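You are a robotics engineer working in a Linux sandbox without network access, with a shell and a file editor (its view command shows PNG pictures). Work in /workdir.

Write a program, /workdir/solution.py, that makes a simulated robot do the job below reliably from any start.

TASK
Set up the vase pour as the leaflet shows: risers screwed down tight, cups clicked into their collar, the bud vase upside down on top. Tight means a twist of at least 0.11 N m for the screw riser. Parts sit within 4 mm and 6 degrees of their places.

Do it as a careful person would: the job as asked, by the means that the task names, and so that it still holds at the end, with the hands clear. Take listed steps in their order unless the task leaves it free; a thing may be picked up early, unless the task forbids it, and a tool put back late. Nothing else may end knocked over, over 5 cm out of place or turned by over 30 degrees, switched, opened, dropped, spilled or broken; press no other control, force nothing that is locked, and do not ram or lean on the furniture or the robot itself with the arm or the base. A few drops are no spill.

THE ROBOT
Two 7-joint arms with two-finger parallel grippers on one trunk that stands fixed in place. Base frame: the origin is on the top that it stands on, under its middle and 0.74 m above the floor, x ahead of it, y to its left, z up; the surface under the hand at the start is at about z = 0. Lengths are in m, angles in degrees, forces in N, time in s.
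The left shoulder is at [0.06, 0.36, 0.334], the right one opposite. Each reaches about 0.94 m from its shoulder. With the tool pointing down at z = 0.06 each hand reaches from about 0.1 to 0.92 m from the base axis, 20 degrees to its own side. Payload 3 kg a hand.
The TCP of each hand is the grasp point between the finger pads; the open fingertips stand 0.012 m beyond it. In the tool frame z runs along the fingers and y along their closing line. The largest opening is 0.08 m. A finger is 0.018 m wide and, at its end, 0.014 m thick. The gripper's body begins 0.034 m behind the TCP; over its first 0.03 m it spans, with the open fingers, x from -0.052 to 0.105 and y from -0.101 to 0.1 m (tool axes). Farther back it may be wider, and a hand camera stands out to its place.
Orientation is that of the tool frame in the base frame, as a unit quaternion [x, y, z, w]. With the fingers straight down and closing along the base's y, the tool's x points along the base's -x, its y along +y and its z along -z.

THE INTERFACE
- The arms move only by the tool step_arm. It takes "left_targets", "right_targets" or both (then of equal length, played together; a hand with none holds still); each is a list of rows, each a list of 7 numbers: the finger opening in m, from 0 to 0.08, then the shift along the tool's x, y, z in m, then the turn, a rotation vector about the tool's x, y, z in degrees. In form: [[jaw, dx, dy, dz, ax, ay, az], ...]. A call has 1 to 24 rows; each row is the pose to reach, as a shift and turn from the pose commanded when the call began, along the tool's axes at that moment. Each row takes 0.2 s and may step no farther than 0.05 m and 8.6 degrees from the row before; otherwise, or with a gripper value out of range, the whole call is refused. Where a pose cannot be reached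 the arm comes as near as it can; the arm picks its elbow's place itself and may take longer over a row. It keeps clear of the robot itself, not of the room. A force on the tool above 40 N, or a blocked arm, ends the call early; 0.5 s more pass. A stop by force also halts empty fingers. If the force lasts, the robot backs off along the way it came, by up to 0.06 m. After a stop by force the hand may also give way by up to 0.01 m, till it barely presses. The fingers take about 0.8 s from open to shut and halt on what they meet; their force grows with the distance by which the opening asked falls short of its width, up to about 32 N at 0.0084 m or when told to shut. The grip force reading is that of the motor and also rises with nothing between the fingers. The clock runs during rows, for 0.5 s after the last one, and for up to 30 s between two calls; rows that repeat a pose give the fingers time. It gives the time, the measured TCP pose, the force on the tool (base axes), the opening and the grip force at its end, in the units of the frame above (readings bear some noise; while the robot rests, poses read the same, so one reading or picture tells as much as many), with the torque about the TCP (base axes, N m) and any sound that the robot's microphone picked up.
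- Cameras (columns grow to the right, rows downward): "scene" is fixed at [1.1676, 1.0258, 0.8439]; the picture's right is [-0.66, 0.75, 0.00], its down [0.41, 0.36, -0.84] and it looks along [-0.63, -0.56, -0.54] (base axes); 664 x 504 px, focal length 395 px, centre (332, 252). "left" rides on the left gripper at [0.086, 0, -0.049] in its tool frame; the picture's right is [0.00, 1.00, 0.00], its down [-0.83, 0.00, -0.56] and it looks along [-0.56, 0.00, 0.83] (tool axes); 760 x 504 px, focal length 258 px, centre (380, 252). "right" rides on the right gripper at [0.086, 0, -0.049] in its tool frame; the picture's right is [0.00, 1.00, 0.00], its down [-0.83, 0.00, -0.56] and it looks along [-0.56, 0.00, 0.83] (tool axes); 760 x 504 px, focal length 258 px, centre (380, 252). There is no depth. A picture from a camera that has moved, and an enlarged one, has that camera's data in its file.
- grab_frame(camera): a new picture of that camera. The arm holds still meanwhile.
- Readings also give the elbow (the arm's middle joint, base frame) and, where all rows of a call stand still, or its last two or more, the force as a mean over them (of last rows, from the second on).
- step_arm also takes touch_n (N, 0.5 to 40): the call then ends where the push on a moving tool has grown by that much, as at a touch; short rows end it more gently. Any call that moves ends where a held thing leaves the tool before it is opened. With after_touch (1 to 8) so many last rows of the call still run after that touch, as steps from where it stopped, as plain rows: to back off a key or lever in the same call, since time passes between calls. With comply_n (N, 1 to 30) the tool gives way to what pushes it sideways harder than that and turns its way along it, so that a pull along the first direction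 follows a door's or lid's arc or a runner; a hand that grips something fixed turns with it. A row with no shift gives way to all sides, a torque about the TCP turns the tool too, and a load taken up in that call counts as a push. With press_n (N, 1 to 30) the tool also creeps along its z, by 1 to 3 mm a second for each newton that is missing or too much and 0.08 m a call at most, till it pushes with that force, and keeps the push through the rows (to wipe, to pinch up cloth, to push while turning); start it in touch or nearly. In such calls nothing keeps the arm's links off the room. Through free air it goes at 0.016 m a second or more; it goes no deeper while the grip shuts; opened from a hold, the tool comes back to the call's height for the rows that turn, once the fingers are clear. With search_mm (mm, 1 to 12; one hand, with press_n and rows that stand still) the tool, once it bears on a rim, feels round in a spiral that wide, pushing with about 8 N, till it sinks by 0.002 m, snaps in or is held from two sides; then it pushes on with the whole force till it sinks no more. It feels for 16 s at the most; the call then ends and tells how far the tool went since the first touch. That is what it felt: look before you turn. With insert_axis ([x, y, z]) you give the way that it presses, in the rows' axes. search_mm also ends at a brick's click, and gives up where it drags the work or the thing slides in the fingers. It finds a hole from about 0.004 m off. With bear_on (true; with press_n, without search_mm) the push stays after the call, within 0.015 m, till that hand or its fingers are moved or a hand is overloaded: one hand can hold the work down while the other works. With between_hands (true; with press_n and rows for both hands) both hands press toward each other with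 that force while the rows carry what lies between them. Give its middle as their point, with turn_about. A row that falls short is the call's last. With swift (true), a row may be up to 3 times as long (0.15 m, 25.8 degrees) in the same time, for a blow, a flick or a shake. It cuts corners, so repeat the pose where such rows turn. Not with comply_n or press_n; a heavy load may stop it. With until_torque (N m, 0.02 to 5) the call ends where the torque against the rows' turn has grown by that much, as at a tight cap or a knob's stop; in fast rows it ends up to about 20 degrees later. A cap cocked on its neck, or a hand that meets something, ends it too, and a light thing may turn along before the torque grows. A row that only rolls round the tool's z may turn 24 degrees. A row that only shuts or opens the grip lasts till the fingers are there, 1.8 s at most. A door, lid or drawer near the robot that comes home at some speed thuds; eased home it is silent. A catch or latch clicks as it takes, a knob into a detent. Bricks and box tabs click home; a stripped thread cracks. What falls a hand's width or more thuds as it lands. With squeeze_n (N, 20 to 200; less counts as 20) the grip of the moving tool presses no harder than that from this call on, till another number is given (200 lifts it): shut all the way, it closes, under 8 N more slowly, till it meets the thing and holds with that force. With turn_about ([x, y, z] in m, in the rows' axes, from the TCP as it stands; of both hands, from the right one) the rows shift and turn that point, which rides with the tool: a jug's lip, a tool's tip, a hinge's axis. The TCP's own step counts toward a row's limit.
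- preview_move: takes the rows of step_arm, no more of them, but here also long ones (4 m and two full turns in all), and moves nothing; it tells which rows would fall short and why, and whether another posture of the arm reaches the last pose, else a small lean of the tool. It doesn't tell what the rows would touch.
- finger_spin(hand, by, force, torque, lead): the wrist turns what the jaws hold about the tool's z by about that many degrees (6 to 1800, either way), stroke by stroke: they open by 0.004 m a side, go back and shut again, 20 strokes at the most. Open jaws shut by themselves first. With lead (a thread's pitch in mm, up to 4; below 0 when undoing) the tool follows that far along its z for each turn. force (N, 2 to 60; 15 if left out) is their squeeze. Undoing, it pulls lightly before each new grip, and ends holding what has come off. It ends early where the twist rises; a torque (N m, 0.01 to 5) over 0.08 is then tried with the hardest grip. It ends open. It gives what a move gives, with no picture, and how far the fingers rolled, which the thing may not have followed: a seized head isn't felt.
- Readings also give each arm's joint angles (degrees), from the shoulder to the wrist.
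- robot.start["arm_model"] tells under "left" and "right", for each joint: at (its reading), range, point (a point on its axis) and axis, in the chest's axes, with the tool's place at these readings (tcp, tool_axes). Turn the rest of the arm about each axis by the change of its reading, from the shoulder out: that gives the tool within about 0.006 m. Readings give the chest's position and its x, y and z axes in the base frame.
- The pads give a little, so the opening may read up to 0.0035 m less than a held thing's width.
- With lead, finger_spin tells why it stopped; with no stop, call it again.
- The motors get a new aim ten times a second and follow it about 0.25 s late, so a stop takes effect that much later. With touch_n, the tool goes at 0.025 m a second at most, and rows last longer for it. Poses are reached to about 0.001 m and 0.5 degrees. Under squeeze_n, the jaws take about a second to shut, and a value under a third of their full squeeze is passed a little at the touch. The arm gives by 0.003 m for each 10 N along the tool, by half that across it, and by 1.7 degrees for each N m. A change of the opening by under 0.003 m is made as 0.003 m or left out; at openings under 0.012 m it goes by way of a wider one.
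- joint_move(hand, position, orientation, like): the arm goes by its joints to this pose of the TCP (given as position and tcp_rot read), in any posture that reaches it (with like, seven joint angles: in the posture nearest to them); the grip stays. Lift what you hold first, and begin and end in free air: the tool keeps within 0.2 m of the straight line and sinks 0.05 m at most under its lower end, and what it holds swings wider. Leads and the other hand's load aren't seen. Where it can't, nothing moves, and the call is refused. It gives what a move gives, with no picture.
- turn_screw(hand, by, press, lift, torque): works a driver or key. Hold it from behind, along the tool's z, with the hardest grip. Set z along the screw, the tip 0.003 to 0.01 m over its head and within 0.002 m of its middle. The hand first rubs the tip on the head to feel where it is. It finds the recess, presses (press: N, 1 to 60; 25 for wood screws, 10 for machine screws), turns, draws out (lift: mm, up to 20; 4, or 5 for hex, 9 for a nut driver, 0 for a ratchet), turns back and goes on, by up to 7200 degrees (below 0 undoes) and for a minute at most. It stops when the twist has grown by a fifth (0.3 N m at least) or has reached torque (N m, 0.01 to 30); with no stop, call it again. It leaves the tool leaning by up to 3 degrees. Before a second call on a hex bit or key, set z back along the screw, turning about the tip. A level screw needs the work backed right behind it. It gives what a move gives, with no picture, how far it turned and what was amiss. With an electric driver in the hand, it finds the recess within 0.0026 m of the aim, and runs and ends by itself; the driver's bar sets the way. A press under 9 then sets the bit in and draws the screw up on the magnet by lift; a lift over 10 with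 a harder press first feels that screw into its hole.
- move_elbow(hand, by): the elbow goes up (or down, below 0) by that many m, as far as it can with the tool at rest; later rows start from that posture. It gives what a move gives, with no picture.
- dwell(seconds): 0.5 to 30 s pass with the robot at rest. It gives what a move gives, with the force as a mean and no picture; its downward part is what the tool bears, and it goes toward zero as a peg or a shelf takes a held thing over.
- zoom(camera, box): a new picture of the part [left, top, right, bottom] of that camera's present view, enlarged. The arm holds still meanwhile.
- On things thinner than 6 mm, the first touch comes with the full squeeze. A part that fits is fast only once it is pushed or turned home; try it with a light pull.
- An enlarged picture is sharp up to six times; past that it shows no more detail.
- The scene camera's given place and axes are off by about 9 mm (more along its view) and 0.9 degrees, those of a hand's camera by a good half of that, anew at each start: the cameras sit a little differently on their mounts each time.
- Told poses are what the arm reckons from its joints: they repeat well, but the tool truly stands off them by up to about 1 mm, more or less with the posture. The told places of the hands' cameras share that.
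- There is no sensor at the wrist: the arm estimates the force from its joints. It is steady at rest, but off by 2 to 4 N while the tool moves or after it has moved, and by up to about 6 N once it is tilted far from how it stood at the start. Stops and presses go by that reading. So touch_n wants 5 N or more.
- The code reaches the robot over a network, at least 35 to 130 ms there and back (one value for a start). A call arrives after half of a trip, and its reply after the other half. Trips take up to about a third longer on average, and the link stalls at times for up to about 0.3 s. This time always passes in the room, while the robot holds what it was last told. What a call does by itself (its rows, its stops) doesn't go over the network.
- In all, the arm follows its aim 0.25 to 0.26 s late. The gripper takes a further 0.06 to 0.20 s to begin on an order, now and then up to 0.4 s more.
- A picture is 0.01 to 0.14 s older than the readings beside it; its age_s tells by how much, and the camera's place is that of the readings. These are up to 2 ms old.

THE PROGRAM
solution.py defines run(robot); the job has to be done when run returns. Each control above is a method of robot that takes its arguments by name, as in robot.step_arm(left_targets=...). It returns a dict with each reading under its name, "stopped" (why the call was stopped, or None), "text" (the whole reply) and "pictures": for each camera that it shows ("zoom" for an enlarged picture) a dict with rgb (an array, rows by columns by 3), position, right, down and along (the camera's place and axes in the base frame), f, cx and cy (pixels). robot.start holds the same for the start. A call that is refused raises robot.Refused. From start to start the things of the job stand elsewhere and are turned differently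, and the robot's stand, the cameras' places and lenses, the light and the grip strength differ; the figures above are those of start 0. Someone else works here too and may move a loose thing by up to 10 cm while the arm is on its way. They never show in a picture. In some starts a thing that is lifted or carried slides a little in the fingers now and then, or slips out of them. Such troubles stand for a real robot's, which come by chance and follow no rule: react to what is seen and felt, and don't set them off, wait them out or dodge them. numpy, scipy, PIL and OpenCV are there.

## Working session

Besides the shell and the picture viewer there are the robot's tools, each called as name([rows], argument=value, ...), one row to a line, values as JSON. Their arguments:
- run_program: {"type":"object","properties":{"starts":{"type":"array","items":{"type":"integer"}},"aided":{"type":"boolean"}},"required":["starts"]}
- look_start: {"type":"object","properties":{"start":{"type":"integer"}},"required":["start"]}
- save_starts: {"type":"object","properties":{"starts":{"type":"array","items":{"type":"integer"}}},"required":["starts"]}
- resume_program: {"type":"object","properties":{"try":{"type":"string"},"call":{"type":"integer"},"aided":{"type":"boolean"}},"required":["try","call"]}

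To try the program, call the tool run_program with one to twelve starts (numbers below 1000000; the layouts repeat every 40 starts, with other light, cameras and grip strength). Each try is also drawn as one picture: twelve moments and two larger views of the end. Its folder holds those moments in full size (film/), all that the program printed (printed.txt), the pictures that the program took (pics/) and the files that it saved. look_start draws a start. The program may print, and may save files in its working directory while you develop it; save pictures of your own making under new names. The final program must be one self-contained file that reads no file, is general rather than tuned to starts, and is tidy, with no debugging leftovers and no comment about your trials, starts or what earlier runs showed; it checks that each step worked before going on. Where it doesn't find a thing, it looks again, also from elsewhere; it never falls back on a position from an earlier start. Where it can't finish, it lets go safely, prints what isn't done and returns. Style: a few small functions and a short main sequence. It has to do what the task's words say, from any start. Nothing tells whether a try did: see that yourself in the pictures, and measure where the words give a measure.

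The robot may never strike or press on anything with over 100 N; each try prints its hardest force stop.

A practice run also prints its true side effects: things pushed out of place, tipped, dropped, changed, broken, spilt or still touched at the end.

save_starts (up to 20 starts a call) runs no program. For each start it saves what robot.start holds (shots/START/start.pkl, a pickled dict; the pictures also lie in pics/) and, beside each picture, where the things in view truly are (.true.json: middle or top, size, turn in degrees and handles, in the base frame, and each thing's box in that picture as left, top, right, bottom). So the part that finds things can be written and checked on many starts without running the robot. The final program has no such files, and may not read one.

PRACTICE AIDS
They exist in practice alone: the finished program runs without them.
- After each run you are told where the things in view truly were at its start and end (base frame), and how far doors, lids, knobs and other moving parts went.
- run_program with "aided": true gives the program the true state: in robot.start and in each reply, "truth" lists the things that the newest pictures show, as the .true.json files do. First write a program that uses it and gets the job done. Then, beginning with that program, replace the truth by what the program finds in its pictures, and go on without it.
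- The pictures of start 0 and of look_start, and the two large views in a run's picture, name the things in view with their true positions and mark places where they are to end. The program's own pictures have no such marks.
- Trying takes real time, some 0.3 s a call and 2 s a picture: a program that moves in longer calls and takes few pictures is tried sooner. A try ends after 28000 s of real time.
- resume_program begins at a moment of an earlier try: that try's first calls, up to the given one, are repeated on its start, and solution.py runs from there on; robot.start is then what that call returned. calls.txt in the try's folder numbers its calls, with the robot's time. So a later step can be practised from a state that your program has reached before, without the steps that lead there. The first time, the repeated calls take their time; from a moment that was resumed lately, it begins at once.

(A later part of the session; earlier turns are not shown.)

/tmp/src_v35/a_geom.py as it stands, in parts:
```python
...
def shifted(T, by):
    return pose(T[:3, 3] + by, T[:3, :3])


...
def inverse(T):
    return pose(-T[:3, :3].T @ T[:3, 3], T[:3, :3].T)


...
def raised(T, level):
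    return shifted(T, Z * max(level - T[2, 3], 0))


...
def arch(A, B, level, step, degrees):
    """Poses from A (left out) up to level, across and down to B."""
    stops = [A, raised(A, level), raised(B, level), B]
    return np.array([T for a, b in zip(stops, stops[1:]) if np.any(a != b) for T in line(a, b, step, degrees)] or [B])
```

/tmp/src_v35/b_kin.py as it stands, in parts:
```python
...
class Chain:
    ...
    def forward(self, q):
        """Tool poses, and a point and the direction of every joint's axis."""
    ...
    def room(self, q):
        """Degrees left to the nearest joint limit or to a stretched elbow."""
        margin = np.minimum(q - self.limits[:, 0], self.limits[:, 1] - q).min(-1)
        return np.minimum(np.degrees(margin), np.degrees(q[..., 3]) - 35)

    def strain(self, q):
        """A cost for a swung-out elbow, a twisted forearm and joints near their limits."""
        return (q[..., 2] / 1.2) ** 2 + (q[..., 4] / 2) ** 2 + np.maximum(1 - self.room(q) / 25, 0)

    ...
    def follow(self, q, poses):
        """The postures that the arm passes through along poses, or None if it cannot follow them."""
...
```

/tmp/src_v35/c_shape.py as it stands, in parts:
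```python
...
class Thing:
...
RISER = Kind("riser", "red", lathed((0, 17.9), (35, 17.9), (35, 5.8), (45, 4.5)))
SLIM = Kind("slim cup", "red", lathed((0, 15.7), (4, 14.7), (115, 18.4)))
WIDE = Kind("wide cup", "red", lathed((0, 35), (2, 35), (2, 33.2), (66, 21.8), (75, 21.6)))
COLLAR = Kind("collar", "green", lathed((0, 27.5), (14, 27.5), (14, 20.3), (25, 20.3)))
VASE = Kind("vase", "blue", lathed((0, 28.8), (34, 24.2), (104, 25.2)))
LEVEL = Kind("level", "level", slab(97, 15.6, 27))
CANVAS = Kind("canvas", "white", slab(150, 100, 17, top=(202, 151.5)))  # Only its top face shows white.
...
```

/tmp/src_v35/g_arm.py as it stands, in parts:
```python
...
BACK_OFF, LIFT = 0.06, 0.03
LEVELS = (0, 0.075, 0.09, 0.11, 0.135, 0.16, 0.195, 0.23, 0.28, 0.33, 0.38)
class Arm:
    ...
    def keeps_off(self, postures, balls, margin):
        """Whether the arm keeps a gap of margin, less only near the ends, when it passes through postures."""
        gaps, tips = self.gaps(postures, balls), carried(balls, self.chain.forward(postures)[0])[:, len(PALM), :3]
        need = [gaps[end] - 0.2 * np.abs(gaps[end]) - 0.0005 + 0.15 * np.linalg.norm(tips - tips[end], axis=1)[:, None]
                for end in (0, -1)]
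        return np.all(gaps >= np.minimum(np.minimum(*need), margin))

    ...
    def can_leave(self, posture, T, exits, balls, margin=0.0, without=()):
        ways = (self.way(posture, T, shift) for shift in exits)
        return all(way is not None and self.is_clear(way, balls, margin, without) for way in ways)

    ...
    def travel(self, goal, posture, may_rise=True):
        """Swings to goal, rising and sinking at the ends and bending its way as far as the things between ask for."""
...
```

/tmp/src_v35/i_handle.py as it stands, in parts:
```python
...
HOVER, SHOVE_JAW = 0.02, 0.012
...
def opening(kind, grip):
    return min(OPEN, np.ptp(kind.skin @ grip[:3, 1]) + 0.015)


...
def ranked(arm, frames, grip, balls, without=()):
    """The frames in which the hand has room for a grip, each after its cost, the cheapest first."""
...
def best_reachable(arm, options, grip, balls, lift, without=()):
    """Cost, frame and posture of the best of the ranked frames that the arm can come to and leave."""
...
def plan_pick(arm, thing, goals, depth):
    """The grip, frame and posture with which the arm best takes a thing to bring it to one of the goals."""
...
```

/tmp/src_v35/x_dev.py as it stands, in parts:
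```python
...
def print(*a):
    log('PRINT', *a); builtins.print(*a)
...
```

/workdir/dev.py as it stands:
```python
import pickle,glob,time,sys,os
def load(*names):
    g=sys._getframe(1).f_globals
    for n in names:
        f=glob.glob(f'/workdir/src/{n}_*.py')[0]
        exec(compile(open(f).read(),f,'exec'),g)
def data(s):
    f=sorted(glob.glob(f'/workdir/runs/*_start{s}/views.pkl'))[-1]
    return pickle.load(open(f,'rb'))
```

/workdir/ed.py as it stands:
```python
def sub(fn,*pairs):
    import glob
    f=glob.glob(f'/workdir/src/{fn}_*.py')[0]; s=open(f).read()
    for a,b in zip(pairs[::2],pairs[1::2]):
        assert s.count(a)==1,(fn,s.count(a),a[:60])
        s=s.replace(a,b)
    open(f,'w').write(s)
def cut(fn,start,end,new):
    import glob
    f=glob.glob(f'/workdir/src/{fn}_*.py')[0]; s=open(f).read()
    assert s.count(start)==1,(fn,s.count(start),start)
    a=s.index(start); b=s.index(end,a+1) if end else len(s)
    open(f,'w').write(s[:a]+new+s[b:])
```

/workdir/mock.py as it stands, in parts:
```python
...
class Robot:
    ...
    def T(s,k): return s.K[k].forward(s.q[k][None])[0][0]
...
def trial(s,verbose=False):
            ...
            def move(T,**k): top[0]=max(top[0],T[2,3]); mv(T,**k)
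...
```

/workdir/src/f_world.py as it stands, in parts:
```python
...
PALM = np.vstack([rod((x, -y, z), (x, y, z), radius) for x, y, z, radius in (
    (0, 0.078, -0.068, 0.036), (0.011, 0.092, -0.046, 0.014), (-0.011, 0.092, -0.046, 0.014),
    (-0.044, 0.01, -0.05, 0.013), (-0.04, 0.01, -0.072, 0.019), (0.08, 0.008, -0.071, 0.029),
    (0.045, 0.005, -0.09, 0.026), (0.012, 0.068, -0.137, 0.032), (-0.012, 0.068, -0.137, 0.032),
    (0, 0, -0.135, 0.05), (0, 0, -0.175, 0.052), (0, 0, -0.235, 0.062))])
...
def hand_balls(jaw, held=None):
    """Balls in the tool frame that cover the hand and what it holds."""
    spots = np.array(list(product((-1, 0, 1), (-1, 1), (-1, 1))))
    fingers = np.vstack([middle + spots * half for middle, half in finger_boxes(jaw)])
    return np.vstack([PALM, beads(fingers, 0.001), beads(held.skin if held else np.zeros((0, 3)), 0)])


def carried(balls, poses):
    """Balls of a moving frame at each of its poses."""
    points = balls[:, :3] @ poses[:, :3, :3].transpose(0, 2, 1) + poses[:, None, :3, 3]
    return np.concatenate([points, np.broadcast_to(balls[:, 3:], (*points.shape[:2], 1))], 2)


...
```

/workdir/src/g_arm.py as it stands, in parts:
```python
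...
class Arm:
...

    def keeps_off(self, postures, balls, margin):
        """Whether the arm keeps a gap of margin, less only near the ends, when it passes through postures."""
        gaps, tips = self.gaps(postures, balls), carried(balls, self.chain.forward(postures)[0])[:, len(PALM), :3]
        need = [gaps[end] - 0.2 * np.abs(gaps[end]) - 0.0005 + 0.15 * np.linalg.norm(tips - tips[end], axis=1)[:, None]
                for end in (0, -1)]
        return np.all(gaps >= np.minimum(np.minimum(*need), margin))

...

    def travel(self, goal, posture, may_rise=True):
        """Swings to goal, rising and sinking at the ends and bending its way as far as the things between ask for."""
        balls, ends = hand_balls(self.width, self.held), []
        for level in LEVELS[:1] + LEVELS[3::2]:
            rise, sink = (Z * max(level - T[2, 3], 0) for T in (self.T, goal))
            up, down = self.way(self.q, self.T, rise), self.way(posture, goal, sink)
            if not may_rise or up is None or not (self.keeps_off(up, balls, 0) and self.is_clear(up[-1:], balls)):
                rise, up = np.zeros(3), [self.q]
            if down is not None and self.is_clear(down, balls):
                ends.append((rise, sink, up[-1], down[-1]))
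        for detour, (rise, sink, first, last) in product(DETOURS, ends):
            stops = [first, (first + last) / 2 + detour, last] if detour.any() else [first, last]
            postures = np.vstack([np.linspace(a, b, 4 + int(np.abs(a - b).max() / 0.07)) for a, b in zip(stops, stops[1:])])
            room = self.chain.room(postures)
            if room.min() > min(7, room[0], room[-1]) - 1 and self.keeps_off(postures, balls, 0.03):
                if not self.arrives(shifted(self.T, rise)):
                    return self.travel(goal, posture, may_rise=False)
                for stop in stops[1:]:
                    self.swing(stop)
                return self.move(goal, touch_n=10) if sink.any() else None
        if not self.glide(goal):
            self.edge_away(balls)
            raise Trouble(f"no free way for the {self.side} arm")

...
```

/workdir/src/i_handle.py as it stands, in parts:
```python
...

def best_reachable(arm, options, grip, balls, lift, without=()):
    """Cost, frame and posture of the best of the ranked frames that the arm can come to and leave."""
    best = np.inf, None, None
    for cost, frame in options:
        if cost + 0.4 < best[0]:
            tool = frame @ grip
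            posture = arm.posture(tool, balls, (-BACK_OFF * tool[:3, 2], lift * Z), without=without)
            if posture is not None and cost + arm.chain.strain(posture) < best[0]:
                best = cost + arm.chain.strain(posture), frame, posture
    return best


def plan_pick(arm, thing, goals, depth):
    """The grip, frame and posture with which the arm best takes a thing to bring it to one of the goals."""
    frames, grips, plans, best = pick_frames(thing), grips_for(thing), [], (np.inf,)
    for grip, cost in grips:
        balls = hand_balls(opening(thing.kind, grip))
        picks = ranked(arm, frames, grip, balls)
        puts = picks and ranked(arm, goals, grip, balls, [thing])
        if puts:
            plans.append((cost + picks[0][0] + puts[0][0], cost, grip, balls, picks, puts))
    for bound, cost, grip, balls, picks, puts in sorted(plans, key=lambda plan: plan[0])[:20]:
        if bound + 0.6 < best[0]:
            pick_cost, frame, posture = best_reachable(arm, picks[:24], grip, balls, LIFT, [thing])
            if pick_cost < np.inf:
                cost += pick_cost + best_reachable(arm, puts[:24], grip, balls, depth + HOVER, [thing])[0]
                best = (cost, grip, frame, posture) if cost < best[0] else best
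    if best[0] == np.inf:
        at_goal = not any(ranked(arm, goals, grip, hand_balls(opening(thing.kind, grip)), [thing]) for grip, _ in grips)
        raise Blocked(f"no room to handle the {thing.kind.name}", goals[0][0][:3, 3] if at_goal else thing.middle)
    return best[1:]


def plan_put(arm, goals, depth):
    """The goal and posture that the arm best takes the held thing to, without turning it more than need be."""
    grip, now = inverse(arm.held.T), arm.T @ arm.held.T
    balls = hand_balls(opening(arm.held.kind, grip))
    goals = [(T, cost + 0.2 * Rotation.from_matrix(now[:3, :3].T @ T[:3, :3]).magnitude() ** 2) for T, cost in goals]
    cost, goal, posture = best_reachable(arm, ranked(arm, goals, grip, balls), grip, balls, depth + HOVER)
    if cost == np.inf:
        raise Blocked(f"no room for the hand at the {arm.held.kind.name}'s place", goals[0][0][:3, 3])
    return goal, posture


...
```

```bash
cd /workdir && (timeout 570 python3 mock.py 2 4 -v > o1.txt 2>&1 & timeout 570 python3 mock.py 8 10 -v > o2.txt 2>&1; wait); cat o1.txt o2.txt | grep -v "carry\|Setback" | awk '/pick/{printf "\n%s",$0; next}{printf " |%s",$0}' | sed 's/  */ /g; s/ t [0-9.]*//g' | cut -c1-190
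```

```text
 pick right riser [ 0.635 -0.279 0.031] tilt 0 tool tilt 0 cam z -0.00 pitch 0 | glide True top 0.090 goal 0.073 tilt 0
 pick right riser [ 0.523 -0.317 0.027] tilt 90 tool tilt 53 cam z 0.80 pitch 38 | glide True top 0.195 goal 0.072 tilt 37
 pick right riser [ 0.698 -0.173 0.027] tilt 89 tool tilt 29 cam z -0.48 pitch 60 | glide True top 0.077 goal 0.077 tilt 60
 pick right riser [ 0.693 -0.244 0.027] tilt 89 tool tilt 14 cam z -0.24 pitch 75 | glide True top 0.330 goal 0.059 tilt 59 | put riser [ 0.705 -0.28 0.035] tilt 0
 pick right riser [ 0.705 -0.28 0.032] tilt 0 tool tilt 0 cam z -0.00 pitch 0 | glide True top 0.110 goal 0.073 tilt 0
 pick right level [ 0.625 -0.174 0.022] tilt 0 tool tilt 10 cam z 0.17 pitch 10 | glide True top 0.110 goal 0.104 tilt 10
 pick left wide cup [0.484 0.416 0.046] tilt 0 tool tilt 0 cam z -0.00 pitch 0 | glide True top 0.146 goal 0.146 tilt 0
 pick right collar [ 0.535 -0.242 0.021] tilt 15 tool tilt 15 cam z -0.26 pitch 30 | glide True top 0.195 goal 0.187 tilt 30
 pick right slim cup [ 0.51 -0.18 0.066] tilt 0 tool tilt 0 cam z -0.00 pitch 0 | glide True top 0.280 goal 0.273 tilt 0
 pick left vase [0.368 0.304 0.052] tilt 180 tool tilt 82 cam z 0.99 pitch 97 | glide False top 0.000 goal 0.322 tilt 97 |2 sim 1195 s, calls 284, pics 100, cpu 27 built 10
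 pick right riser [ 0.597 -0.09 0.02 ] tilt 85 tool tilt 5 cam z -0.00 pitch 90 | glide True top 0.090 goal 0.050 tilt 0 | put riser [ 0.48 -0.22 0.027] tilt 90
 pick right riser [ 0.48 -0.22 0.027] tilt 90 tool tilt 38 cam z -0.61 pitch 53 | glide False top 0.000 goal 0.072 tilt 52
 pick right riser [ 0.694 -0.283 0.028] tilt 95 tool tilt 35 cam z -0.57 pitch 60 | glide False top 0.000 goal 0.069 tilt 60
 pick right riser [ 0.634 -0.302 0.028] tilt 87 tool tilt 34 cam z 0.56 pitch 53 | glide True top 0.160 goal 0.060 tilt 45 | put riser [ 0.63 -0.31 0.034] tilt 0
 pick right riser [ 0.63 -0.31 0.032] tilt 0 tool tilt 0 cam z -0.00 pitch 0 | glide True top 0.090 goal 0.073 tilt 0
 pick right riser [ 0.559 -0.234 0.027] tilt 89 tool tilt 36 cam z -0.59 pitch 53 | glide False top 0.000 goal 0.072 tilt 52
 pick left vase [0.454 0.306 0.061] tilt 180 tool tilt 7 cam z 0.13 pitch 172 | glide True top 0.119 goal 0.100 tilt 8 | put vase [0.405 0.305 0.052] tilt 180
 pick right level [ 0.695 -0.209 0.022] tilt 0 tool tilt 0 cam z 0.00 pitch 0 | glide True top 0.104 goal 0.104 tilt 0
 pick left wide cup [0.377 0.448 0.037] tilt 0 tool tilt 10 cam z 0.17 pitch 10 | glide True top 0.195 goal 0.146 tilt 10
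 pick right collar [ 0.671 -0.129 0.021] tilt 0 tool tilt 0 cam z -0.00 pitch 0 | glide True top 0.195 goal 0.187 tilt 0
 pick right slim cup [ 0.538 -0.163 0.026] tilt 88 tool tilt 13 cam z -0.23 pitch 75 | glide True top 0.245 goal 0.245 tilt 75
 pick left vase [0.405 0.305 0.052] tilt 180 tool tilt 82 cam z 0.99 pitch 97 | glide False top 0.000 goal 0.322 tilt 97 |4 sim 1281 s, calls 334, pics 120, cpu 108 built 10
 pick right riser [ 0.749 -0.324 0.019] tilt 87 tool tilt 27 cam z -0.46 pitch 60 | glide False top 0.000 goal 0.076 tilt 60
 pick right riser [ 0.553 -0.135 0.027] tilt 89 tool tilt 44 cam z 0.70 pitch 45 | glide False top 0.000 goal 0.072 tilt 45
 pick right riser [ 0.718 -0.127 0.018] tilt 89 tool tilt 30 cam z -0.49 pitch 60 | glide True top 0.280 goal 0.071 tilt 60
 pick right riser [ 0.573 -0.254 0.029] tilt 84 tool tilt 39 cam z 0.63 pitch 45 | glide True top 0.069 goal 0.069 tilt 45
 pick left wide cup [0.488 0.255 0.046] tilt 0 tool tilt 0 cam z -0.00 pitch 0 | glide True top 0.100 goal 0.081 tilt 0 | put wide cup [0.48 0.515 0.038] tilt 0
 pick right level [ 0.665 -0.191 0.022] tilt 0 tool tilt 0 cam z 0.00 pitch 0 | glide True top 0.110 goal 0.104 tilt 0
 pick left wide cup [0.48 0.515 0.038] tilt 0 tool tilt 0 cam z -0.00 pitch 0 | glide True top 0.146 goal 0.146 tilt 0
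 pick right collar [ 0.497 -0.249 0.025] tilt 8 tool tilt 8 cam z -0.15 pitch 0 | glide True top 0.187 goal 0.187 tilt 0
 pick right slim cup [ 0.549 -0.309 0.026] tilt 88 tool tilt 21 cam z 0.36 pitch 67 | glide True top 0.247 goal 0.247 tilt 67
 pick left vase [0.373 0.361 0.052] tilt 180 tool tilt 83 cam z 0.99 pitch 97 | glide False top 0.000 goal 0.322 tilt 97 |8 sim 1210 s, calls 293, pics 102, cpu 43 built 10
 pick right riser [ 0.566 -0.374 0.027] tilt 90 tool tilt 22 cam z -0.38 pitch 67 | glide True top 0.090 goal 0.076 tilt 67
 pick right riser [ 0.594 -0.288 0.027] tilt 90 tool tilt 15 cam z -0.26 pitch 75 | glide True top 0.061 goal 0.061 tilt 59 | put riser [ 0.51 -0.265 0.035] tilt 0
 pick right riser [ 0.51 -0.265 0.032] tilt 0 tool tilt 0 cam z -0.00 pitch 0 | glide True top 0.110 goal 0.073 tilt 0
 pick right riser [ 0.675 -0.342 0.028] tilt 93 tool tilt 33 cam z -0.55 pitch 60 | glide True top 0.090 goal 0.072 tilt 60
 pick right riser [ 0.659 -0.396 0.027] tilt 87 tool tilt 42 cam z 0.67 pitch 45 | glide True top 0.090 goal 0.077 tilt 45
 pick right level [ 0.608 -0.213 0.022] tilt 0 tool tilt 0 cam z 0.00 pitch 0 | glide True top 0.110 goal 0.104 tilt 0
 pick left wide cup [0.428 0.225 0.046] tilt 0 tool tilt 0 cam z -0.00 pitch 0 | glide True top 0.195 goal 0.146 tilt 0
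 pick right collar [ 0.484 -0.341 0.021] tilt 0 tool tilt 0 cam z -0.00 pitch 0 | glide True top 0.187 goal 0.187 tilt 0
 pick right slim cup [ 0.463 -0.174 0.026] tilt 79 tool tilt 12 cam z 0.20 pitch 67 | glide True top 0.280 goal 0.263 tilt 67
 pick left vase [0.389 0.35 0.061] tilt 180 tool tilt 90 cam z 1.00 pitch 90 | glide False top 0.000 goal 0.322 tilt 90 |10 sim 1210 s, calls 295, pics 100, cpu 31 built 10
```

```bash
cd /workdir && cat > t65.py <<'E'
import mock,sys
from mock import *
gl=G['Arm'].glide
def glide(self,goal,exits=()):
    if self.held and self.held.kind is RISER:
        balls=hand_balls(self.width,self.held); why=''
        for level in LEVELS:
            P=self.chain.follow(self.q,[self.T,*arch(self.T,goal,level,0.02,6)])
            if P is None: why+='k'
            elif self.chain.room(P[-1])<=10: why+='r'
            elif not self.keeps_off(P,balls,0.016): why+='c'
            elif not self.can_leave(P[-1],goal,exits,balls[:0]): why+='x'
            else: why+='+'; break
        rot=np.degrees(Rotation.from_matrix(self.T[:3,:3].T@goal[:3,:3]).magnitude())
        print('  ',why.ljust(12),'rot %3.0f'%rot,self.T[:2,3].round(2),'z',self.T[:3,2].round(1),'x',self.T[:3,0].round(1),'->',goal[:2,3].round(2),'z',goal[:3,2].round(1),'x',goal[:3,0].round(1),np.degrees(self.q).round().astype(int))
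    return gl(self,goal,exits)
G['Arm'].glide=glide
G['PARTS'].update({k:0 for k in (CANVAS,LEVEL,WIDE,COLLAR,SLIM,VASE)})
for s in map(int,sys.argv[1:]): trial(s)
E
(timeout 570 python3 t65.py 0 2 4 6 > o1.txt 2>&1 & timeout 570 python3 t65.py 8 9 11 12 > o2.txt 2>&1; wait); cat o1.txt o2.txt | sed 's/  */ /g'
```

```text
 kkkkkkkkkkk rot 136 [ 0.68 -0.38] z [ 0.6 0.3 -0.7] x [0.7 0.1 0.7] -> [0.57 0.07] z [ 0.2 0.7 -0.7] x [-0.2 -0.7 -0.7] [ -2 35 1 115 127 19 41]
 ccc+ rot 134 [ 0.57 -0.4 ] z [-0.2 0.5 -0.9] x [ 0.3 -0.8 -0.5] -> [0.45 0.02] z [-0.9 0. -0.5] x [-0.5 0. 0.9] [ -10 30 -1 120 32 52 -148]
 kkkkkkkkkkk rot 109 [ 0.59 -0.27] z [-0.1 -0.2 -1. ] x [ 0.5 0.8 -0.2] -> [ 0.6 -0.37] z [-0.7 0.4 -0.5] x [-0.4 0.3 0.9] [ -32 39 43 120 -49 49 -195]
 cc+ rot 15 [ 0.6 -0.37] z [ 0. -0. -1.] x [-1. -0. -0.] -> [0.6 0.01] z [ 0. 0. -1.] x [-1. 0.3 -0. ] [ -1 26 0 129 0 25 -1]
 cc+ rot 110 [ 0.67 -0.27] z [-0.5 -0.5 -0.7] x [-0.5 -0.5 0.7] -> [ 0.49 -0.05] z [-0.4 0.6 -0.7] x [ 0.4 -0.6 -0.7] [ 15 56 0 72 -19 90 -23]
0 sim 899 s, calls 133, pics 40, cpu 12 built 4
 cc+ rot 0 [ 0.64 -0.28] z [ 0. 0. -1.] x [-0.7 -0.7 -0. ] -> [0.63 0.1 ] z [ 0. 0. -1.] x [-0.7 -0.7 -0. ] [ 8 31 0 120 0 29 -37]
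 cccccc+ rot 109 [ 0.52 -0.32] z [-0.8 -0.1 -0.6] x [-0.6 -0.1 0.8] -> [0.5 0.09] z [ 0.2 0.6 -0.8] x [-0.2 -0.8 -0.6] [ 5 44 0 98 0 91 0]
 c+ rot 94 [ 0.69 -0.17] z [ 0.3 -0.4 -0.9] x [-0.7 0.6 -0.5] -> [0.64 0.02] z [-0.2 0.8 -0.5] x [-0.1 0.5 0.9] [ 60 52 -42 106 6 28 69]
 xcccccxxx+ rot 73 [ 0.69 -0.24] z [ 0.1 -0.2 -1. ] x [-0.5 0.8 -0.2] -> [ 0.7 -0.28] z [-0.4 0.7 -0.5] x [-0.3 0.4 0.9] [ 11 38 1 108 -26 32 93]
 ccc+ rot 0 [ 0.7 -0.28] z [ 0. 0. -1.] x [-1. -0. -0.] -> [0.51 0.01] z [ 0. 0. -1.] x [-1. 0. -0.] [ 7 39 0 104 0 37 7]
2 sim 891 s, calls 126, pics 40, cpu 13 built 4
Setback: no room to handle the riser
 cc+ rot 21 [ 0.6 -0.09] z [-0.1 -0. -1. ] x [-0.3 0.9 0. ] -> [ 0.48 -0.22] z [ 0. 0. -1.] x [0. 1. 0.] [ 27 36 0 111 1 38 95]
 kkkkkkkkkkk rot 104 [ 0.47 -0.22] z [ 0.6 0. -0.8] x [-0.8 0. -0.6] -> [0.58 0.14] z [-0.4 0.7 -0.6] x [-0.3 0.5 0.8] [ 20 17 -2 144 -148 20 -196]
 kkkkkkkkkkk rot 109 [ 0.69 -0.28] z [-0.5 -0.3 -0.8] x [ 0.7 0.4 -0.6] -> [0.5 0.13] z [ 0. 0.9 -0.5] x [0. 0.5 0.9] [ -3 61 21 66 -26 91 -187]
 xxxxx+ rot 79 [ 0.64 -0.3 ] z [-0.3 -0.5 -0.8] x [-0.4 -0.7 0.6] -> [ 0.63 -0.31] z [ 0.4 0.6 -0.7] x [-0.4 -0.6 -0.7] [ 13 42 0 98 -26 67 -30]
 cc+ rot 15 [ 0.63 -0.31] z [ 0. 0. -1.] x [-1. 0. -0.] -> [0.59 0.01] z [ 0. 0. -1.] x [-1. -0.3 -0. ] [ 5 30 0 122 0 29 5]
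 kkkkkkkkkkk rot 90 [ 0.56 -0.23] z [-0.2 -0.6 -0.8] x [ 0.2 0.8 -0.6] -> [0.51 0. ] z [ 0. 0.8 -0.6] x [0. 0.6 0.8] [ 2 36 21 113 -43 67 -201]
4 sim 933 s, calls 156, pics 50, cpu 18 built 4
 c+ rot 87 [ 0.7 -0.25] z [ 0.2 -0.4 -0.9] x [-0.5 0.8 -0.5] -> [ 0.51 -0.01] z [-0.4 0.7 -0.5] x [-0.2 0.4 0.9] [ 54 50 -42 111 9 25 75]
 + rot 106 [ 0.7 -0.33] z [-0.4 -0.3 -0.9] x [ 0.6 0.6 -0.5] -> [ 0.64 -0.02] z [ 0.7 -0.4 -0.6] x [ 0.5 -0.3 0.8] [ -7 55 21 76 -34 82 -199]
 ccc+ rot 97 [ 0.66 -0.39] z [-0.1 -0.5 -0.9] x [ 0.2 0.8 -0.5] -> [ 0.51 -0.08] z [-0.4 0.7 -0.5] x [-0.2 0.4 0.9] [ 43 48 -42 108 4 44 109]
Setback: no room to handle the riser
 + rot 54 [ 0.63 -0.31] z [-0. 0. -1.] x [-1. -0.1 0. ] -> [ 0.69 -0.38] z [ 0. -0. -1.] x [-0.5 -0.9 0. ] [ 5 30 0 122 2 28 -3]
 + rot 98 [ 0.69 -0.38] z [ 0.6 -0.4 -0.7] x [ 0.6 -0.4 0.7] -> [ 0.63 -0.1 ] z [-0.2 0.7 -0.7] x [ 0.2 -0.7 -0.7] [ -2 36 -1 114 -119 22 -38]
6 sim 894 s, calls 134, pics 42, cpu 12 built 4
 kkkkkkkkkkk rot 106 [ 0.75 -0.32] z [-0.2 -0.4 -0.9] x [ 0.3 0.8 -0.5] -> [0.63 0.1 ] z [ 0.9 -0. -0.5] x [ 0.5 -0. 0.9] [ 49 81 -67 72 46 75 102]
 kkkkkkkkkkk rot 156 [ 0.55 -0.14] z [-0.1 0.7 -0.7] x [-0.1 0.7 0.7] -> [0.51 0.09] z [-0.5 0.5 -0.7] x [ 0.5 -0.5 -0.7] [ -5 32 20 124 58 41 41]
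 xxxxxxxx+ rot 91 [ 0.72 -0.13] z [-0.4 0.2 -0.9] x [ 0.8 -0.3 -0.5] -> [0.63 0.02] z [ 0.9 -0. -0.5] x [ 0.5 -0. 0.9] [ 14 64 0 58 20 81 -154]
 + rot 92 [ 0.57 -0.26] z [-0.3 -0.6 -0.8] x [-0.3 -0.7 0.6] -> [0.51 0.02] z [-0.2 0.7 -0.7] x [ 0.2 -0.7 -0.7] [ 59 47 -42 110 4 62 -47]
8 sim 861 s, calls 115, pics 32, cpu 8 built 4
Setback: no room to handle the riser
 + rot 26 [ 0.62 -0.1 ] z [-0.1 -0.3 -0.9] x [-0.3 -0.9 0.3] -> [ 0.58 -0.19] z [-0. 0. -1.] x [-0. -1. -0.] [ 27 41 0 99 -16 54 -33]
 cc+ rot 125 [ 0.63 -0.25] z [ 0.4 0.3 -0.9] x [-0.7 -0.5 -0.5] -> [0.54 0.09] z [-0.4 0.7 -0.5] x [-0.2 0.4 0.9] [-26 40 40 130 37 -11 -75]
 cc+ rot 94 [ 0.58 -0.18] z [-0. -0.8 -0.6] x [ 0. -0.6 0.8] -> [0.66 0.08] z [ 0.3 0.5 -0.8] x [-0.4 -0.7 -0.6] [ 31 43 0 102 -45 75 -31]
 cc+ rot 15 [ 0.68 -0.3 ] z [ 0. 0. -1.] x [-1. -0.3 -0. ] -> [0.53 0.02] z [ 0. 0. -1.] x [-0.9 -0.5 -0. ] [ 6 35 0 111 0 34 -9]
 + rot 115 [ 0.61 -0.31] z [ 0.3 -0. -0.9] x [-0.9 0. -0.3] -> [ 0.59 -0.17] z [-0. -0.9 -0.5] x [-0. -0.5 0.9] [ 16 29 -5 135 33 -4 -21]
 + rot 15 [ 0.58 -0.18] z [ 0. 0. -1.] x [-1. -0.3 -0. ] -> [0.66 0.01] z [ 0. 0. -1.] x [-0.9 -0.5 -0. ] [ 19 28 0 125 0 27 4]
9 sim 907 s, calls 141, pics 50, cpu 13 built 4
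 ccc+ rot 88 [ 0.67 -0.42] z [ 0.3 -0.2 -0.9] x [-0.6 0.7 -0.3] -> [0.47 0.01] z [-0.5 0.8 -0.4] x [-0.2 0.3 0.9] [ 20 37 -22 123 10 6 42]
 kkkkkkkkkkk rot 158 [ 0.64 -0.35] z [-0.4 0.4 -0.9] x [ 0.6 -0.6 -0.5] -> [0.54 0.01] z [-0.2 0.8 -0.5] x [-0.1 0.5 0.9] [ -4 42 0 97 21 67 -154]
 kkkkkkkkkkk rot 92 [ 0.51 -0.25] z [-0.7 0.1 -0.7] x [-0.7 0.3 0.7] -> [ 0.46 -0.12] z [ 0.7 0. -0.7] x [-0.7 0. -0.7] [ 8 36 0 111 14 77 18]
Setback: no room to handle the riser
 + rot 9 [ 0.52 -0.32] z [ 0. -0. -1.] x [ 0.6 0.8 -0. ] -> [ 0.63 -0.4 ] z [ 0. -0. -1.] x [0.5 0.9 0. ] [ 58 28 -46 141 49 26 100]
 cc+ rot 91 [ 0.63 -0.4 ] z [ 0.7 -0.4 -0.6] x [ 0.5 -0.3 0.8] -> [ 0.54 -0.12] z [-0.6 0.2 -0.8] x [ 0.8 -0.2 -0.6] [ 0 29 -1 127 -136 33 -20]
11 sim 899 s, calls 137, pics 42, cpu 11 built 4
 ccc+ rot 119 [ 0.62 -0.34] z [ 0.3 0.2 -0.9] x [-0.8 -0.4 -0.4] -> [0.52 0.08] z [-0.5 0.8 -0.4] x [-0.2 0.3 0.9] [ 11 29 -2 128 76 9 -93]
 + rot 86 [ 0.59 -0.25] z [ 0.2 0.2 -1. ] x [-0.9 -0.2 -0.3] -> [ 0.65 -0.34] z [-0.4 -0.7 -0.5] x [-0.3 -0.4 0.9] [ 22 27 -6 132 52 9 -48]
 cc+ rot 15 [ 0.64 -0.34] z [ 0. 0. -1.] x [-1. -0. -0.] -> [0.6 0.08] z [ 0. 0. -1.] x [-1. -0.3 -0. ] [ 2 31 0 119 0 30 2]
 ccccccccccc rot 114 [ 0.58 -0.18] z [ 0.2 0.4 -0.9] x [-0.6 -0.7 -0.4] -> [ 0.52 -0.04] z [-0.8 0.5 -0.4] x [-0.3 0.2 0.9] [ 5 28 17 130 59 11 -90]
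 c+ rot 99 [ 0.53 -0.21] z [-0.6 -0.5 -0.7] x [-0.5 -0.4 0.8] -> [ 0.59 -0.04] z [ 0. 0.6 -0.8] x [-0. -0.8 -0.6] [ 22 44 0 97 -11 87 -9]
12 sim 887 s, calls 131, pics 40, cpu 12 built 4
```

```bash
cd /workdir && python3 - <<'E'
from ed import *
cut('g','    def keeps_off(self','        need = [','''    def keeps_off(self, postures, balls, margin, without=()):
        """Whether the arm keeps a gap of margin, less only near the ends, when it passes through postures."""
        gaps, tips = self.gaps(postures, balls, without), carried(balls, self.chain.forward(postures)[0])[:, len(PALM), :3]
''')
cut('g','    def glide(self','    def travel(self','''    def course(self, posture, start, goal, level, exits):
        """The postures on a straight way from start by way of level to goal, if the exits stay open there, or None."""
        postures = self.chain.follow(posture, [start, *arch(start, goal, level, 0.02, 6)])
        if postures is not None and self.chain.room(postures[-1]) > 10 and self.can_leave(postures[-1], goal, exits, PALM[:0]):
            return postures

    def glide(self, goal, exits=()):
        """Goes to goal by the lowest straight way after which the exits stay open; tells whether there is one."""
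        for level in LEVELS:
            postures = self.course(self.q, self.T, goal, level, exits)
            if postures is not None and self.keeps_off(postures, hand_balls(self.width, self.held), 0.016):
                stops = self.T, raised(self.T, level), raised(goal, level), goal
                for start, stop in zip(stops, stops[1:]):
                    self.move(stop, start=start)  # From the planned start, so that a half turn goes the checked way round.
                return True
        return False

''')
cut('i','def best_reachable(','def plan_pick(','''def best_reachable(arm, options, grip, balls, lift, without=(), toll=lambda tool: 0):
    """Cost, frame and posture of the best of the ranked frames that the arm can come to and leave."""
    best = np.inf, None, None
    for cost, frame in options:
        if cost + 0.4 < best[0]:
            tool = frame @ grip
            posture = arm.posture(tool, balls, (-BACK_OFF * tool[:3, 2], lift * Z), without=without)
            if posture is not None and (cost := cost + arm.chain.strain(posture)) < best[0]:
                best = min(best, (cost + toll(tool), frame, posture), key=lambda option: option[0])
    return best


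def carry_toll(arm, posture, start, balls, lift, without=()):
    """What it costs to carry a thing from start to a tool pose: the higher above that pose it has to go, the more."""
    def toll(tool):
        above = shifted(tool, lift * Z)
        levels = [level for level in LEVELS[1:-2:2] if level > above[2, 3] - 0.02]
        for level in levels:
            postures = arm.course(posture, start, above, level, (-lift * Z, -lift * Z - BACK_OFF * tool[:3, 2]))
            if postures is None:
                break
            if arm.keeps_off(postures, balls, 0.016, without):
                return 10 * (level - levels[0])
        return 0.5 * len(levels)

    return toll


''')
sub('i','''                cost += pick_cost + best_reachable(arm, puts[:24], grip, balls, depth + HOVER, [thing])[0]
''','''                lifted, loaded = shifted(frame @ grip, LIFT * Z), hand_balls(opening(thing.kind, grip), Thing(thing.kind, inverse(grip)))
                toll = carry_toll(arm, posture, lifted, loaded, depth + HOVER, [thing])
                cost += pick_cost + best_reachable(arm, puts[:24], grip, balls, depth + HOVER, [thing], toll)[0]
''','''    cost, goal, posture = best_reachable(arm, ranked(arm, goals, grip, balls), grip, balls, depth + HOVER)
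''','''    toll = carry_toll(arm, arm.q, arm.T, hand_balls(arm.width, arm.held), depth + HOVER)
    cost, goal, posture = best_reachable(arm, ranked(arm, goals, grip, balls), grip, balls, depth + HOVER, toll=toll)
''')
E
(timeout 570 python3 t65.py 0 2 4 6 > o1.txt 2>&1 & timeout 570 python3 t65.py 8 9 11 12 > o2.txt 2>&1; wait); cat o1.txt o2.txt | sed 's/  */ /g' | cut -c1-130
```

```text
 ccc+ rot 130 [ 0.67 -0.38] z [ 0.2 0.1 -1. ] x [-0.9 -0.3 -0.2] -> [0.57 0.07] z [ 0. 1. -0.3] x [0. 0.3 1. ] [ 1 33 -2 121 21 14
 ccc+ rot 134 [ 0.57 -0.4 ] z [-0.2 0.5 -0.9] x [ 0.3 -0.8 -0.5] -> [0.45 0.02] z [-0.9 0. -0.5] x [-0.5 0. 0.9] [ -10 30 -1 120 3
 + rot 112 [ 0.59 -0.27] z [-0.2 -0.4 -0.9] x [-0.5 -0.8 0.4] -> [ 0.6 -0.37] z [-0.6 0.3 -0.7] x [ 0.6 -0.4 -0.7] [ 14 32 0 116 -
 cc+ rot 15 [ 0.6 -0.37] z [ 0. -0. -1.] x [-1. -0. -0.] -> [0.6 0.01] z [ 0. 0. -1.] x [-1. 0.3 -0. ] [ -1 26 0 129 0 25 -1]
 cc+ rot 119 [ 0.67 -0.27] z [-0.5 -0.5 -0.7] x [-0.5 -0.5 0.7] -> [ 0.49 -0.05] z [-0.5 0.5 -0.7] x [ 0.5 -0.5 -0.7] [ 15 56 0 72
0 sim 888 s, calls 127, pics 40, cpu 17 built 4
 cc+ rot 0 [ 0.64 -0.28] z [ 0. 0. -1.] x [-0.7 -0.7 -0. ] -> [0.63 0.1 ] z [ 0. 0. -1.] x [-0.7 -0.7 -0. ] [ 8 31 0 120 0 29 -37]
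 cccccc+ rot 135 [ 0.52 -0.32] z [-0.8 -0.1 -0.6] x [-0.6 -0.1 0.8] -> [0.51 0.09] z [-0.3 0.5 -0.8] x [ 0.4 -0.7 -0.6] [ 5 44 0 9
 c+ rot 94 [ 0.69 -0.17] z [ 0.3 -0.4 -0.9] x [-0.7 0.6 -0.5] -> [0.64 0.02] z [-0.2 0.8 -0.5] x [-0.1 0.5 0.9] [ 60 52 -42 106 6 
 + rot 73 [ 0.69 -0.24] z [ 0.1 -0.2 -1. ] x [-0.5 0.8 -0.2] -> [ 0.71 -0.21] z [-0.4 0.7 -0.5] x [-0.3 0.4 0.9] [ 11 38 1 108 -26
 cc+ rot 30 [ 0.7 -0.21] z [ 0. 0. -1.] x [-1. -0.3 -0. ] -> [0.51 0.01] z [ 0. 0. -1.] x [-0.7 -0.7 -0. ] [ 13 41 0 100 0 39 -2]
2 sim 878 s, calls 124, pics 40, cpu 21 built 4
Setback: no room to handle the riser
 cc+ rot 21 [ 0.6 -0.09] z [-0.1 -0. -1. ] x [ 0.3 -0.9 -0. ] -> [ 0.48 -0.22] z [ 0. 0. -1.] x [ 0. -1. 0.] [ 27 36 0 111 1 38 -8
 kkkkkkkkkkk rot 116 [ 0.69 -0.28] z [-0.5 -0.3 -0.8] x [ 0.7 0.4 -0.6] -> [0.58 0.14] z [-0.2 0.8 -0.5] x [-0.1 0.5 0.9] [ -3 61 
 kkkkkkkkkkk rot 91 [ 0.64 -0.3 ] z [-0.2 -0.3 -0.9] x [ 0.5 0.8 -0.3] -> [0.5 0.13] z [ 0. 0.9 -0.4] x [0. 0.4 0.9] [ -28 46 42 1
 kkkkkkkkkkk rot 94 [ 0.48 -0.22] z [ 0.6 0. -0.8] x [-0.8 0. -0.6] -> [0.59 0.01] z [-0.7 0.4 -0.6] x [-0.5 0.3 0.8] [ 20 18 -2 1
 cc+ rot 137 [ 0.56 -0.23] z [-0.2 -0.6 -0.8] x [ 0.2 0.8 -0.6] -> [0.51 0.01] z [ 0.6 -0.6 -0.6] x [ 0.4 -0.4 0.8] [ 3 36 21 113 
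4 sim 901 s, calls 141, pics 42, cpu 27 built 4
 c+ rot 87 [ 0.7 -0.25] z [ 0.2 -0.4 -0.9] x [-0.5 0.8 -0.5] -> [ 0.51 -0.01] z [-0.4 0.7 -0.5] x [-0.2 0.4 0.9] [ 54 50 -42 111 9
 + rot 106 [ 0.7 -0.33] z [-0.4 -0.3 -0.9] x [ 0.6 0.6 -0.5] -> [ 0.64 -0.02] z [ 0.7 -0.4 -0.6] x [ 0.5 -0.3 0.8] [ -7 55 21 76 -
 ccc+ rot 119 [ 0.66 -0.39] z [-0.1 -0.5 -0.9] x [ 0.2 0.8 -0.5] -> [ 0.51 -0.08] z [-0.8 0.2 -0.5] x [-0.5 0.1 0.9] [ 43 48 -42 1
Setback: no room to handle the riser
 + rot 24 [ 0.63 -0.31] z [-0. 0. -1.] x [-1. -0.1 0. ] -> [ 0.69 -0.38] z [ 0. -0. -1.] x [-0.9 -0.5 0. ] [ 5 30 0 122 2 28 -3]
 + rot 94 [ 0.69 -0.38] z [ 0.4 -0.7 -0.6] x [ 0.3 -0.5 0.8] -> [ 0.63 -0.1 ] z [ 0. 0.6 -0.8] x [-0. -0.8 -0.6] [ 25 40 -20 113 -
6 sim 892 s, calls 133, pics 42, cpu 15 built 4
 cc+ rot 99 [ 0.75 -0.32] z [-0.2 -0.4 -0.9] x [ 0.3 0.8 -0.5] -> [0.63 0.1 ] z [-0.4 0.7 -0.5] x [-0.2 0.4 0.9] [ 49 81 -67 72 46
 kkkkkkkkkkk rot 156 [ 0.55 -0.14] z [-0.1 0.7 -0.7] x [-0.1 0.7 0.7] -> [0.51 0.09] z [-0.5 0.5 -0.7] x [ 0.5 -0.5 -0.7] [ -5 32 
 xxxxxxxx+ rot 91 [ 0.72 -0.13] z [-0.4 0.2 -0.9] x [ 0.8 -0.3 -0.5] -> [0.63 0.02] z [ 0.9 -0. -0.5] x [ 0.5 -0. 0.9] [ 14 64 0 5
 + rot 92 [ 0.57 -0.26] z [-0.3 -0.6 -0.8] x [-0.3 -0.7 0.6] -> [0.51 0.02] z [-0.2 0.7 -0.7] x [ 0.2 -0.7 -0.7] [ 59 47 -42 110 4
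8 sim 863 s, calls 115, pics 32, cpu 10 built 4
Setback: no room to handle the riser
 + rot 80 [ 0.62 -0.1 ] z [-0.1 -0.3 -0.9] x [-0.3 -0.9 0.3] -> [ 0.59 -0.19] z [ 0. 0. -1.] x [ 0.9 -0.5 0. ] [ 27 41 0 99 -16 54
 cc+ rot 109 [ 0.63 -0.25] z [ 0.4 0.3 -0.9] x [-0.7 -0.5 -0.5] -> [0.54 0.09] z [-0.7 0.4 -0.5] x [-0.4 0.2 0.9] [-26 40 40 130 3
 c+ rot 94 [ 0.58 -0.19] z [ 0.4 -0.3 -0.9] x [-0.8 0.4 -0.5] -> [0.66 0.08] z [-0.4 0.7 -0.5] x [-0.2 0.4 0.9] [ 74 42 -45 136 21
 cc+ rot 15 [ 0.68 -0.3 ] z [ 0. 0. -1.] x [-1. -0.3 -0. ] -> [0.53 0.02] z [ 0. 0. -1.] x [-0.9 -0.5 -0. ] [ 6 35 0 111 0 34 -9]
 + rot 115 [ 0.61 -0.31] z [ 0.3 -0. -0.9] x [-0.9 0. -0.3] -> [ 0.59 -0.17] z [-0. -0.9 -0.5] x [-0. -0.5 0.9] [ 16 29 -5 135 33 
 + rot 15 [ 0.58 -0.18] z [ 0. 0. -1.] x [-1. -0.3 -0. ] -> [0.66 0.01] z [ 0. 0. -1.] x [-0.9 -0.5 -0. ] [ 19 28 0 125 0 27 4]
9 sim 912 s, calls 143, pics 50, cpu 16 built 4
 ccc+ rot 88 [ 0.67 -0.42] z [ 0.3 -0.2 -0.9] x [-0.6 0.7 -0.3] -> [0.47 0.01] z [-0.5 0.8 -0.4] x [-0.2 0.3 0.9] [ 20 37 -22 123 
 cc+ rot 100 [ 0.64 -0.35] z [-0.5 0.4 -0.8] x [ 0.6 -0.5 -0.6] -> [0.54 0.01] z [-0. -0.8 -0.6] x [-0. -0.6 0.8] [ -6 46 0 91 23 
 c+ rot 133 [ 0.51 -0.25] z [-0.7 0.1 -0.7] x [-0.7 0.3 0.7] -> [ 0.47 -0.12] z [ 0. 0.7 -0.7] x [-0. -0.7 -0.7] [ 8 36 0 111 14 7
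Setback: no room to handle the riser
 + rot 39 [ 0.51 -0.32] z [ 0. -0. -1.] x [-0.6 -0.8 0. ] -> [ 0.63 -0.4 ] z [ 0. 0. -1.] x [ 0. -1. 0.] [ 5 18 0 145 -1 17 -45]
 cc+ rot 91 [ 0.62 -0.4 ] z [ 0.5 -0. -0.9] x [-0.9 -0. -0.5] -> [ 0.54 -0.12] z [-0.8 0.2 -0.5] x [-0.5 0.1 0.9] [ -7 32 1 138 -9
11 sim 902 s, calls 138, pics 42, cpu 16 built 4
 ccc+ rot 111 [ 0.62 -0.34] z [ 0.3 0.2 -0.9] x [-0.8 -0.4 -0.4] -> [0.52 0.08] z [-0.7 0.7 -0.4] x [-0.3 0.3 0.9] [ 11 29 -2 128 
 + rot 84 [ 0.59 -0.25] z [ 0.2 0.2 -1. ] x [-0.9 -0.2 -0.3] -> [ 0.59 -0.3 ] z [-0.7 0.4 -0.5] x [-0.4 0.3 0.9] [ 22 27 -6 132 52
 ccc+ rot 15 [ 0.58 -0.3 ] z [ 0. 0. -1.] x [-1. -0.3 -0. ] -> [0.6 0.08] z [ 0. 0. -1.] x [-0.9 -0.5 -0. ] [ 7 25 0 131 0 24 -8]
 ccccccccccc rot 114 [ 0.58 -0.18] z [ 0.2 0.4 -0.9] x [-0.6 -0.7 -0.4] -> [ 0.52 -0.04] z [-0.8 0.5 -0.4] x [-0.3 0.2 0.9] [ 5 28
 c+ rot 99 [ 0.53 -0.21] z [-0.6 -0.5 -0.7] x [-0.5 -0.4 0.8] -> [ 0.59 -0.04] z [ 0. 0.6 -0.8] x [-0. -0.8 -0.6] [ 22 44 0 97 -11
12 sim 887 s, calls 131, pics 40, cpu 24 built 4
```

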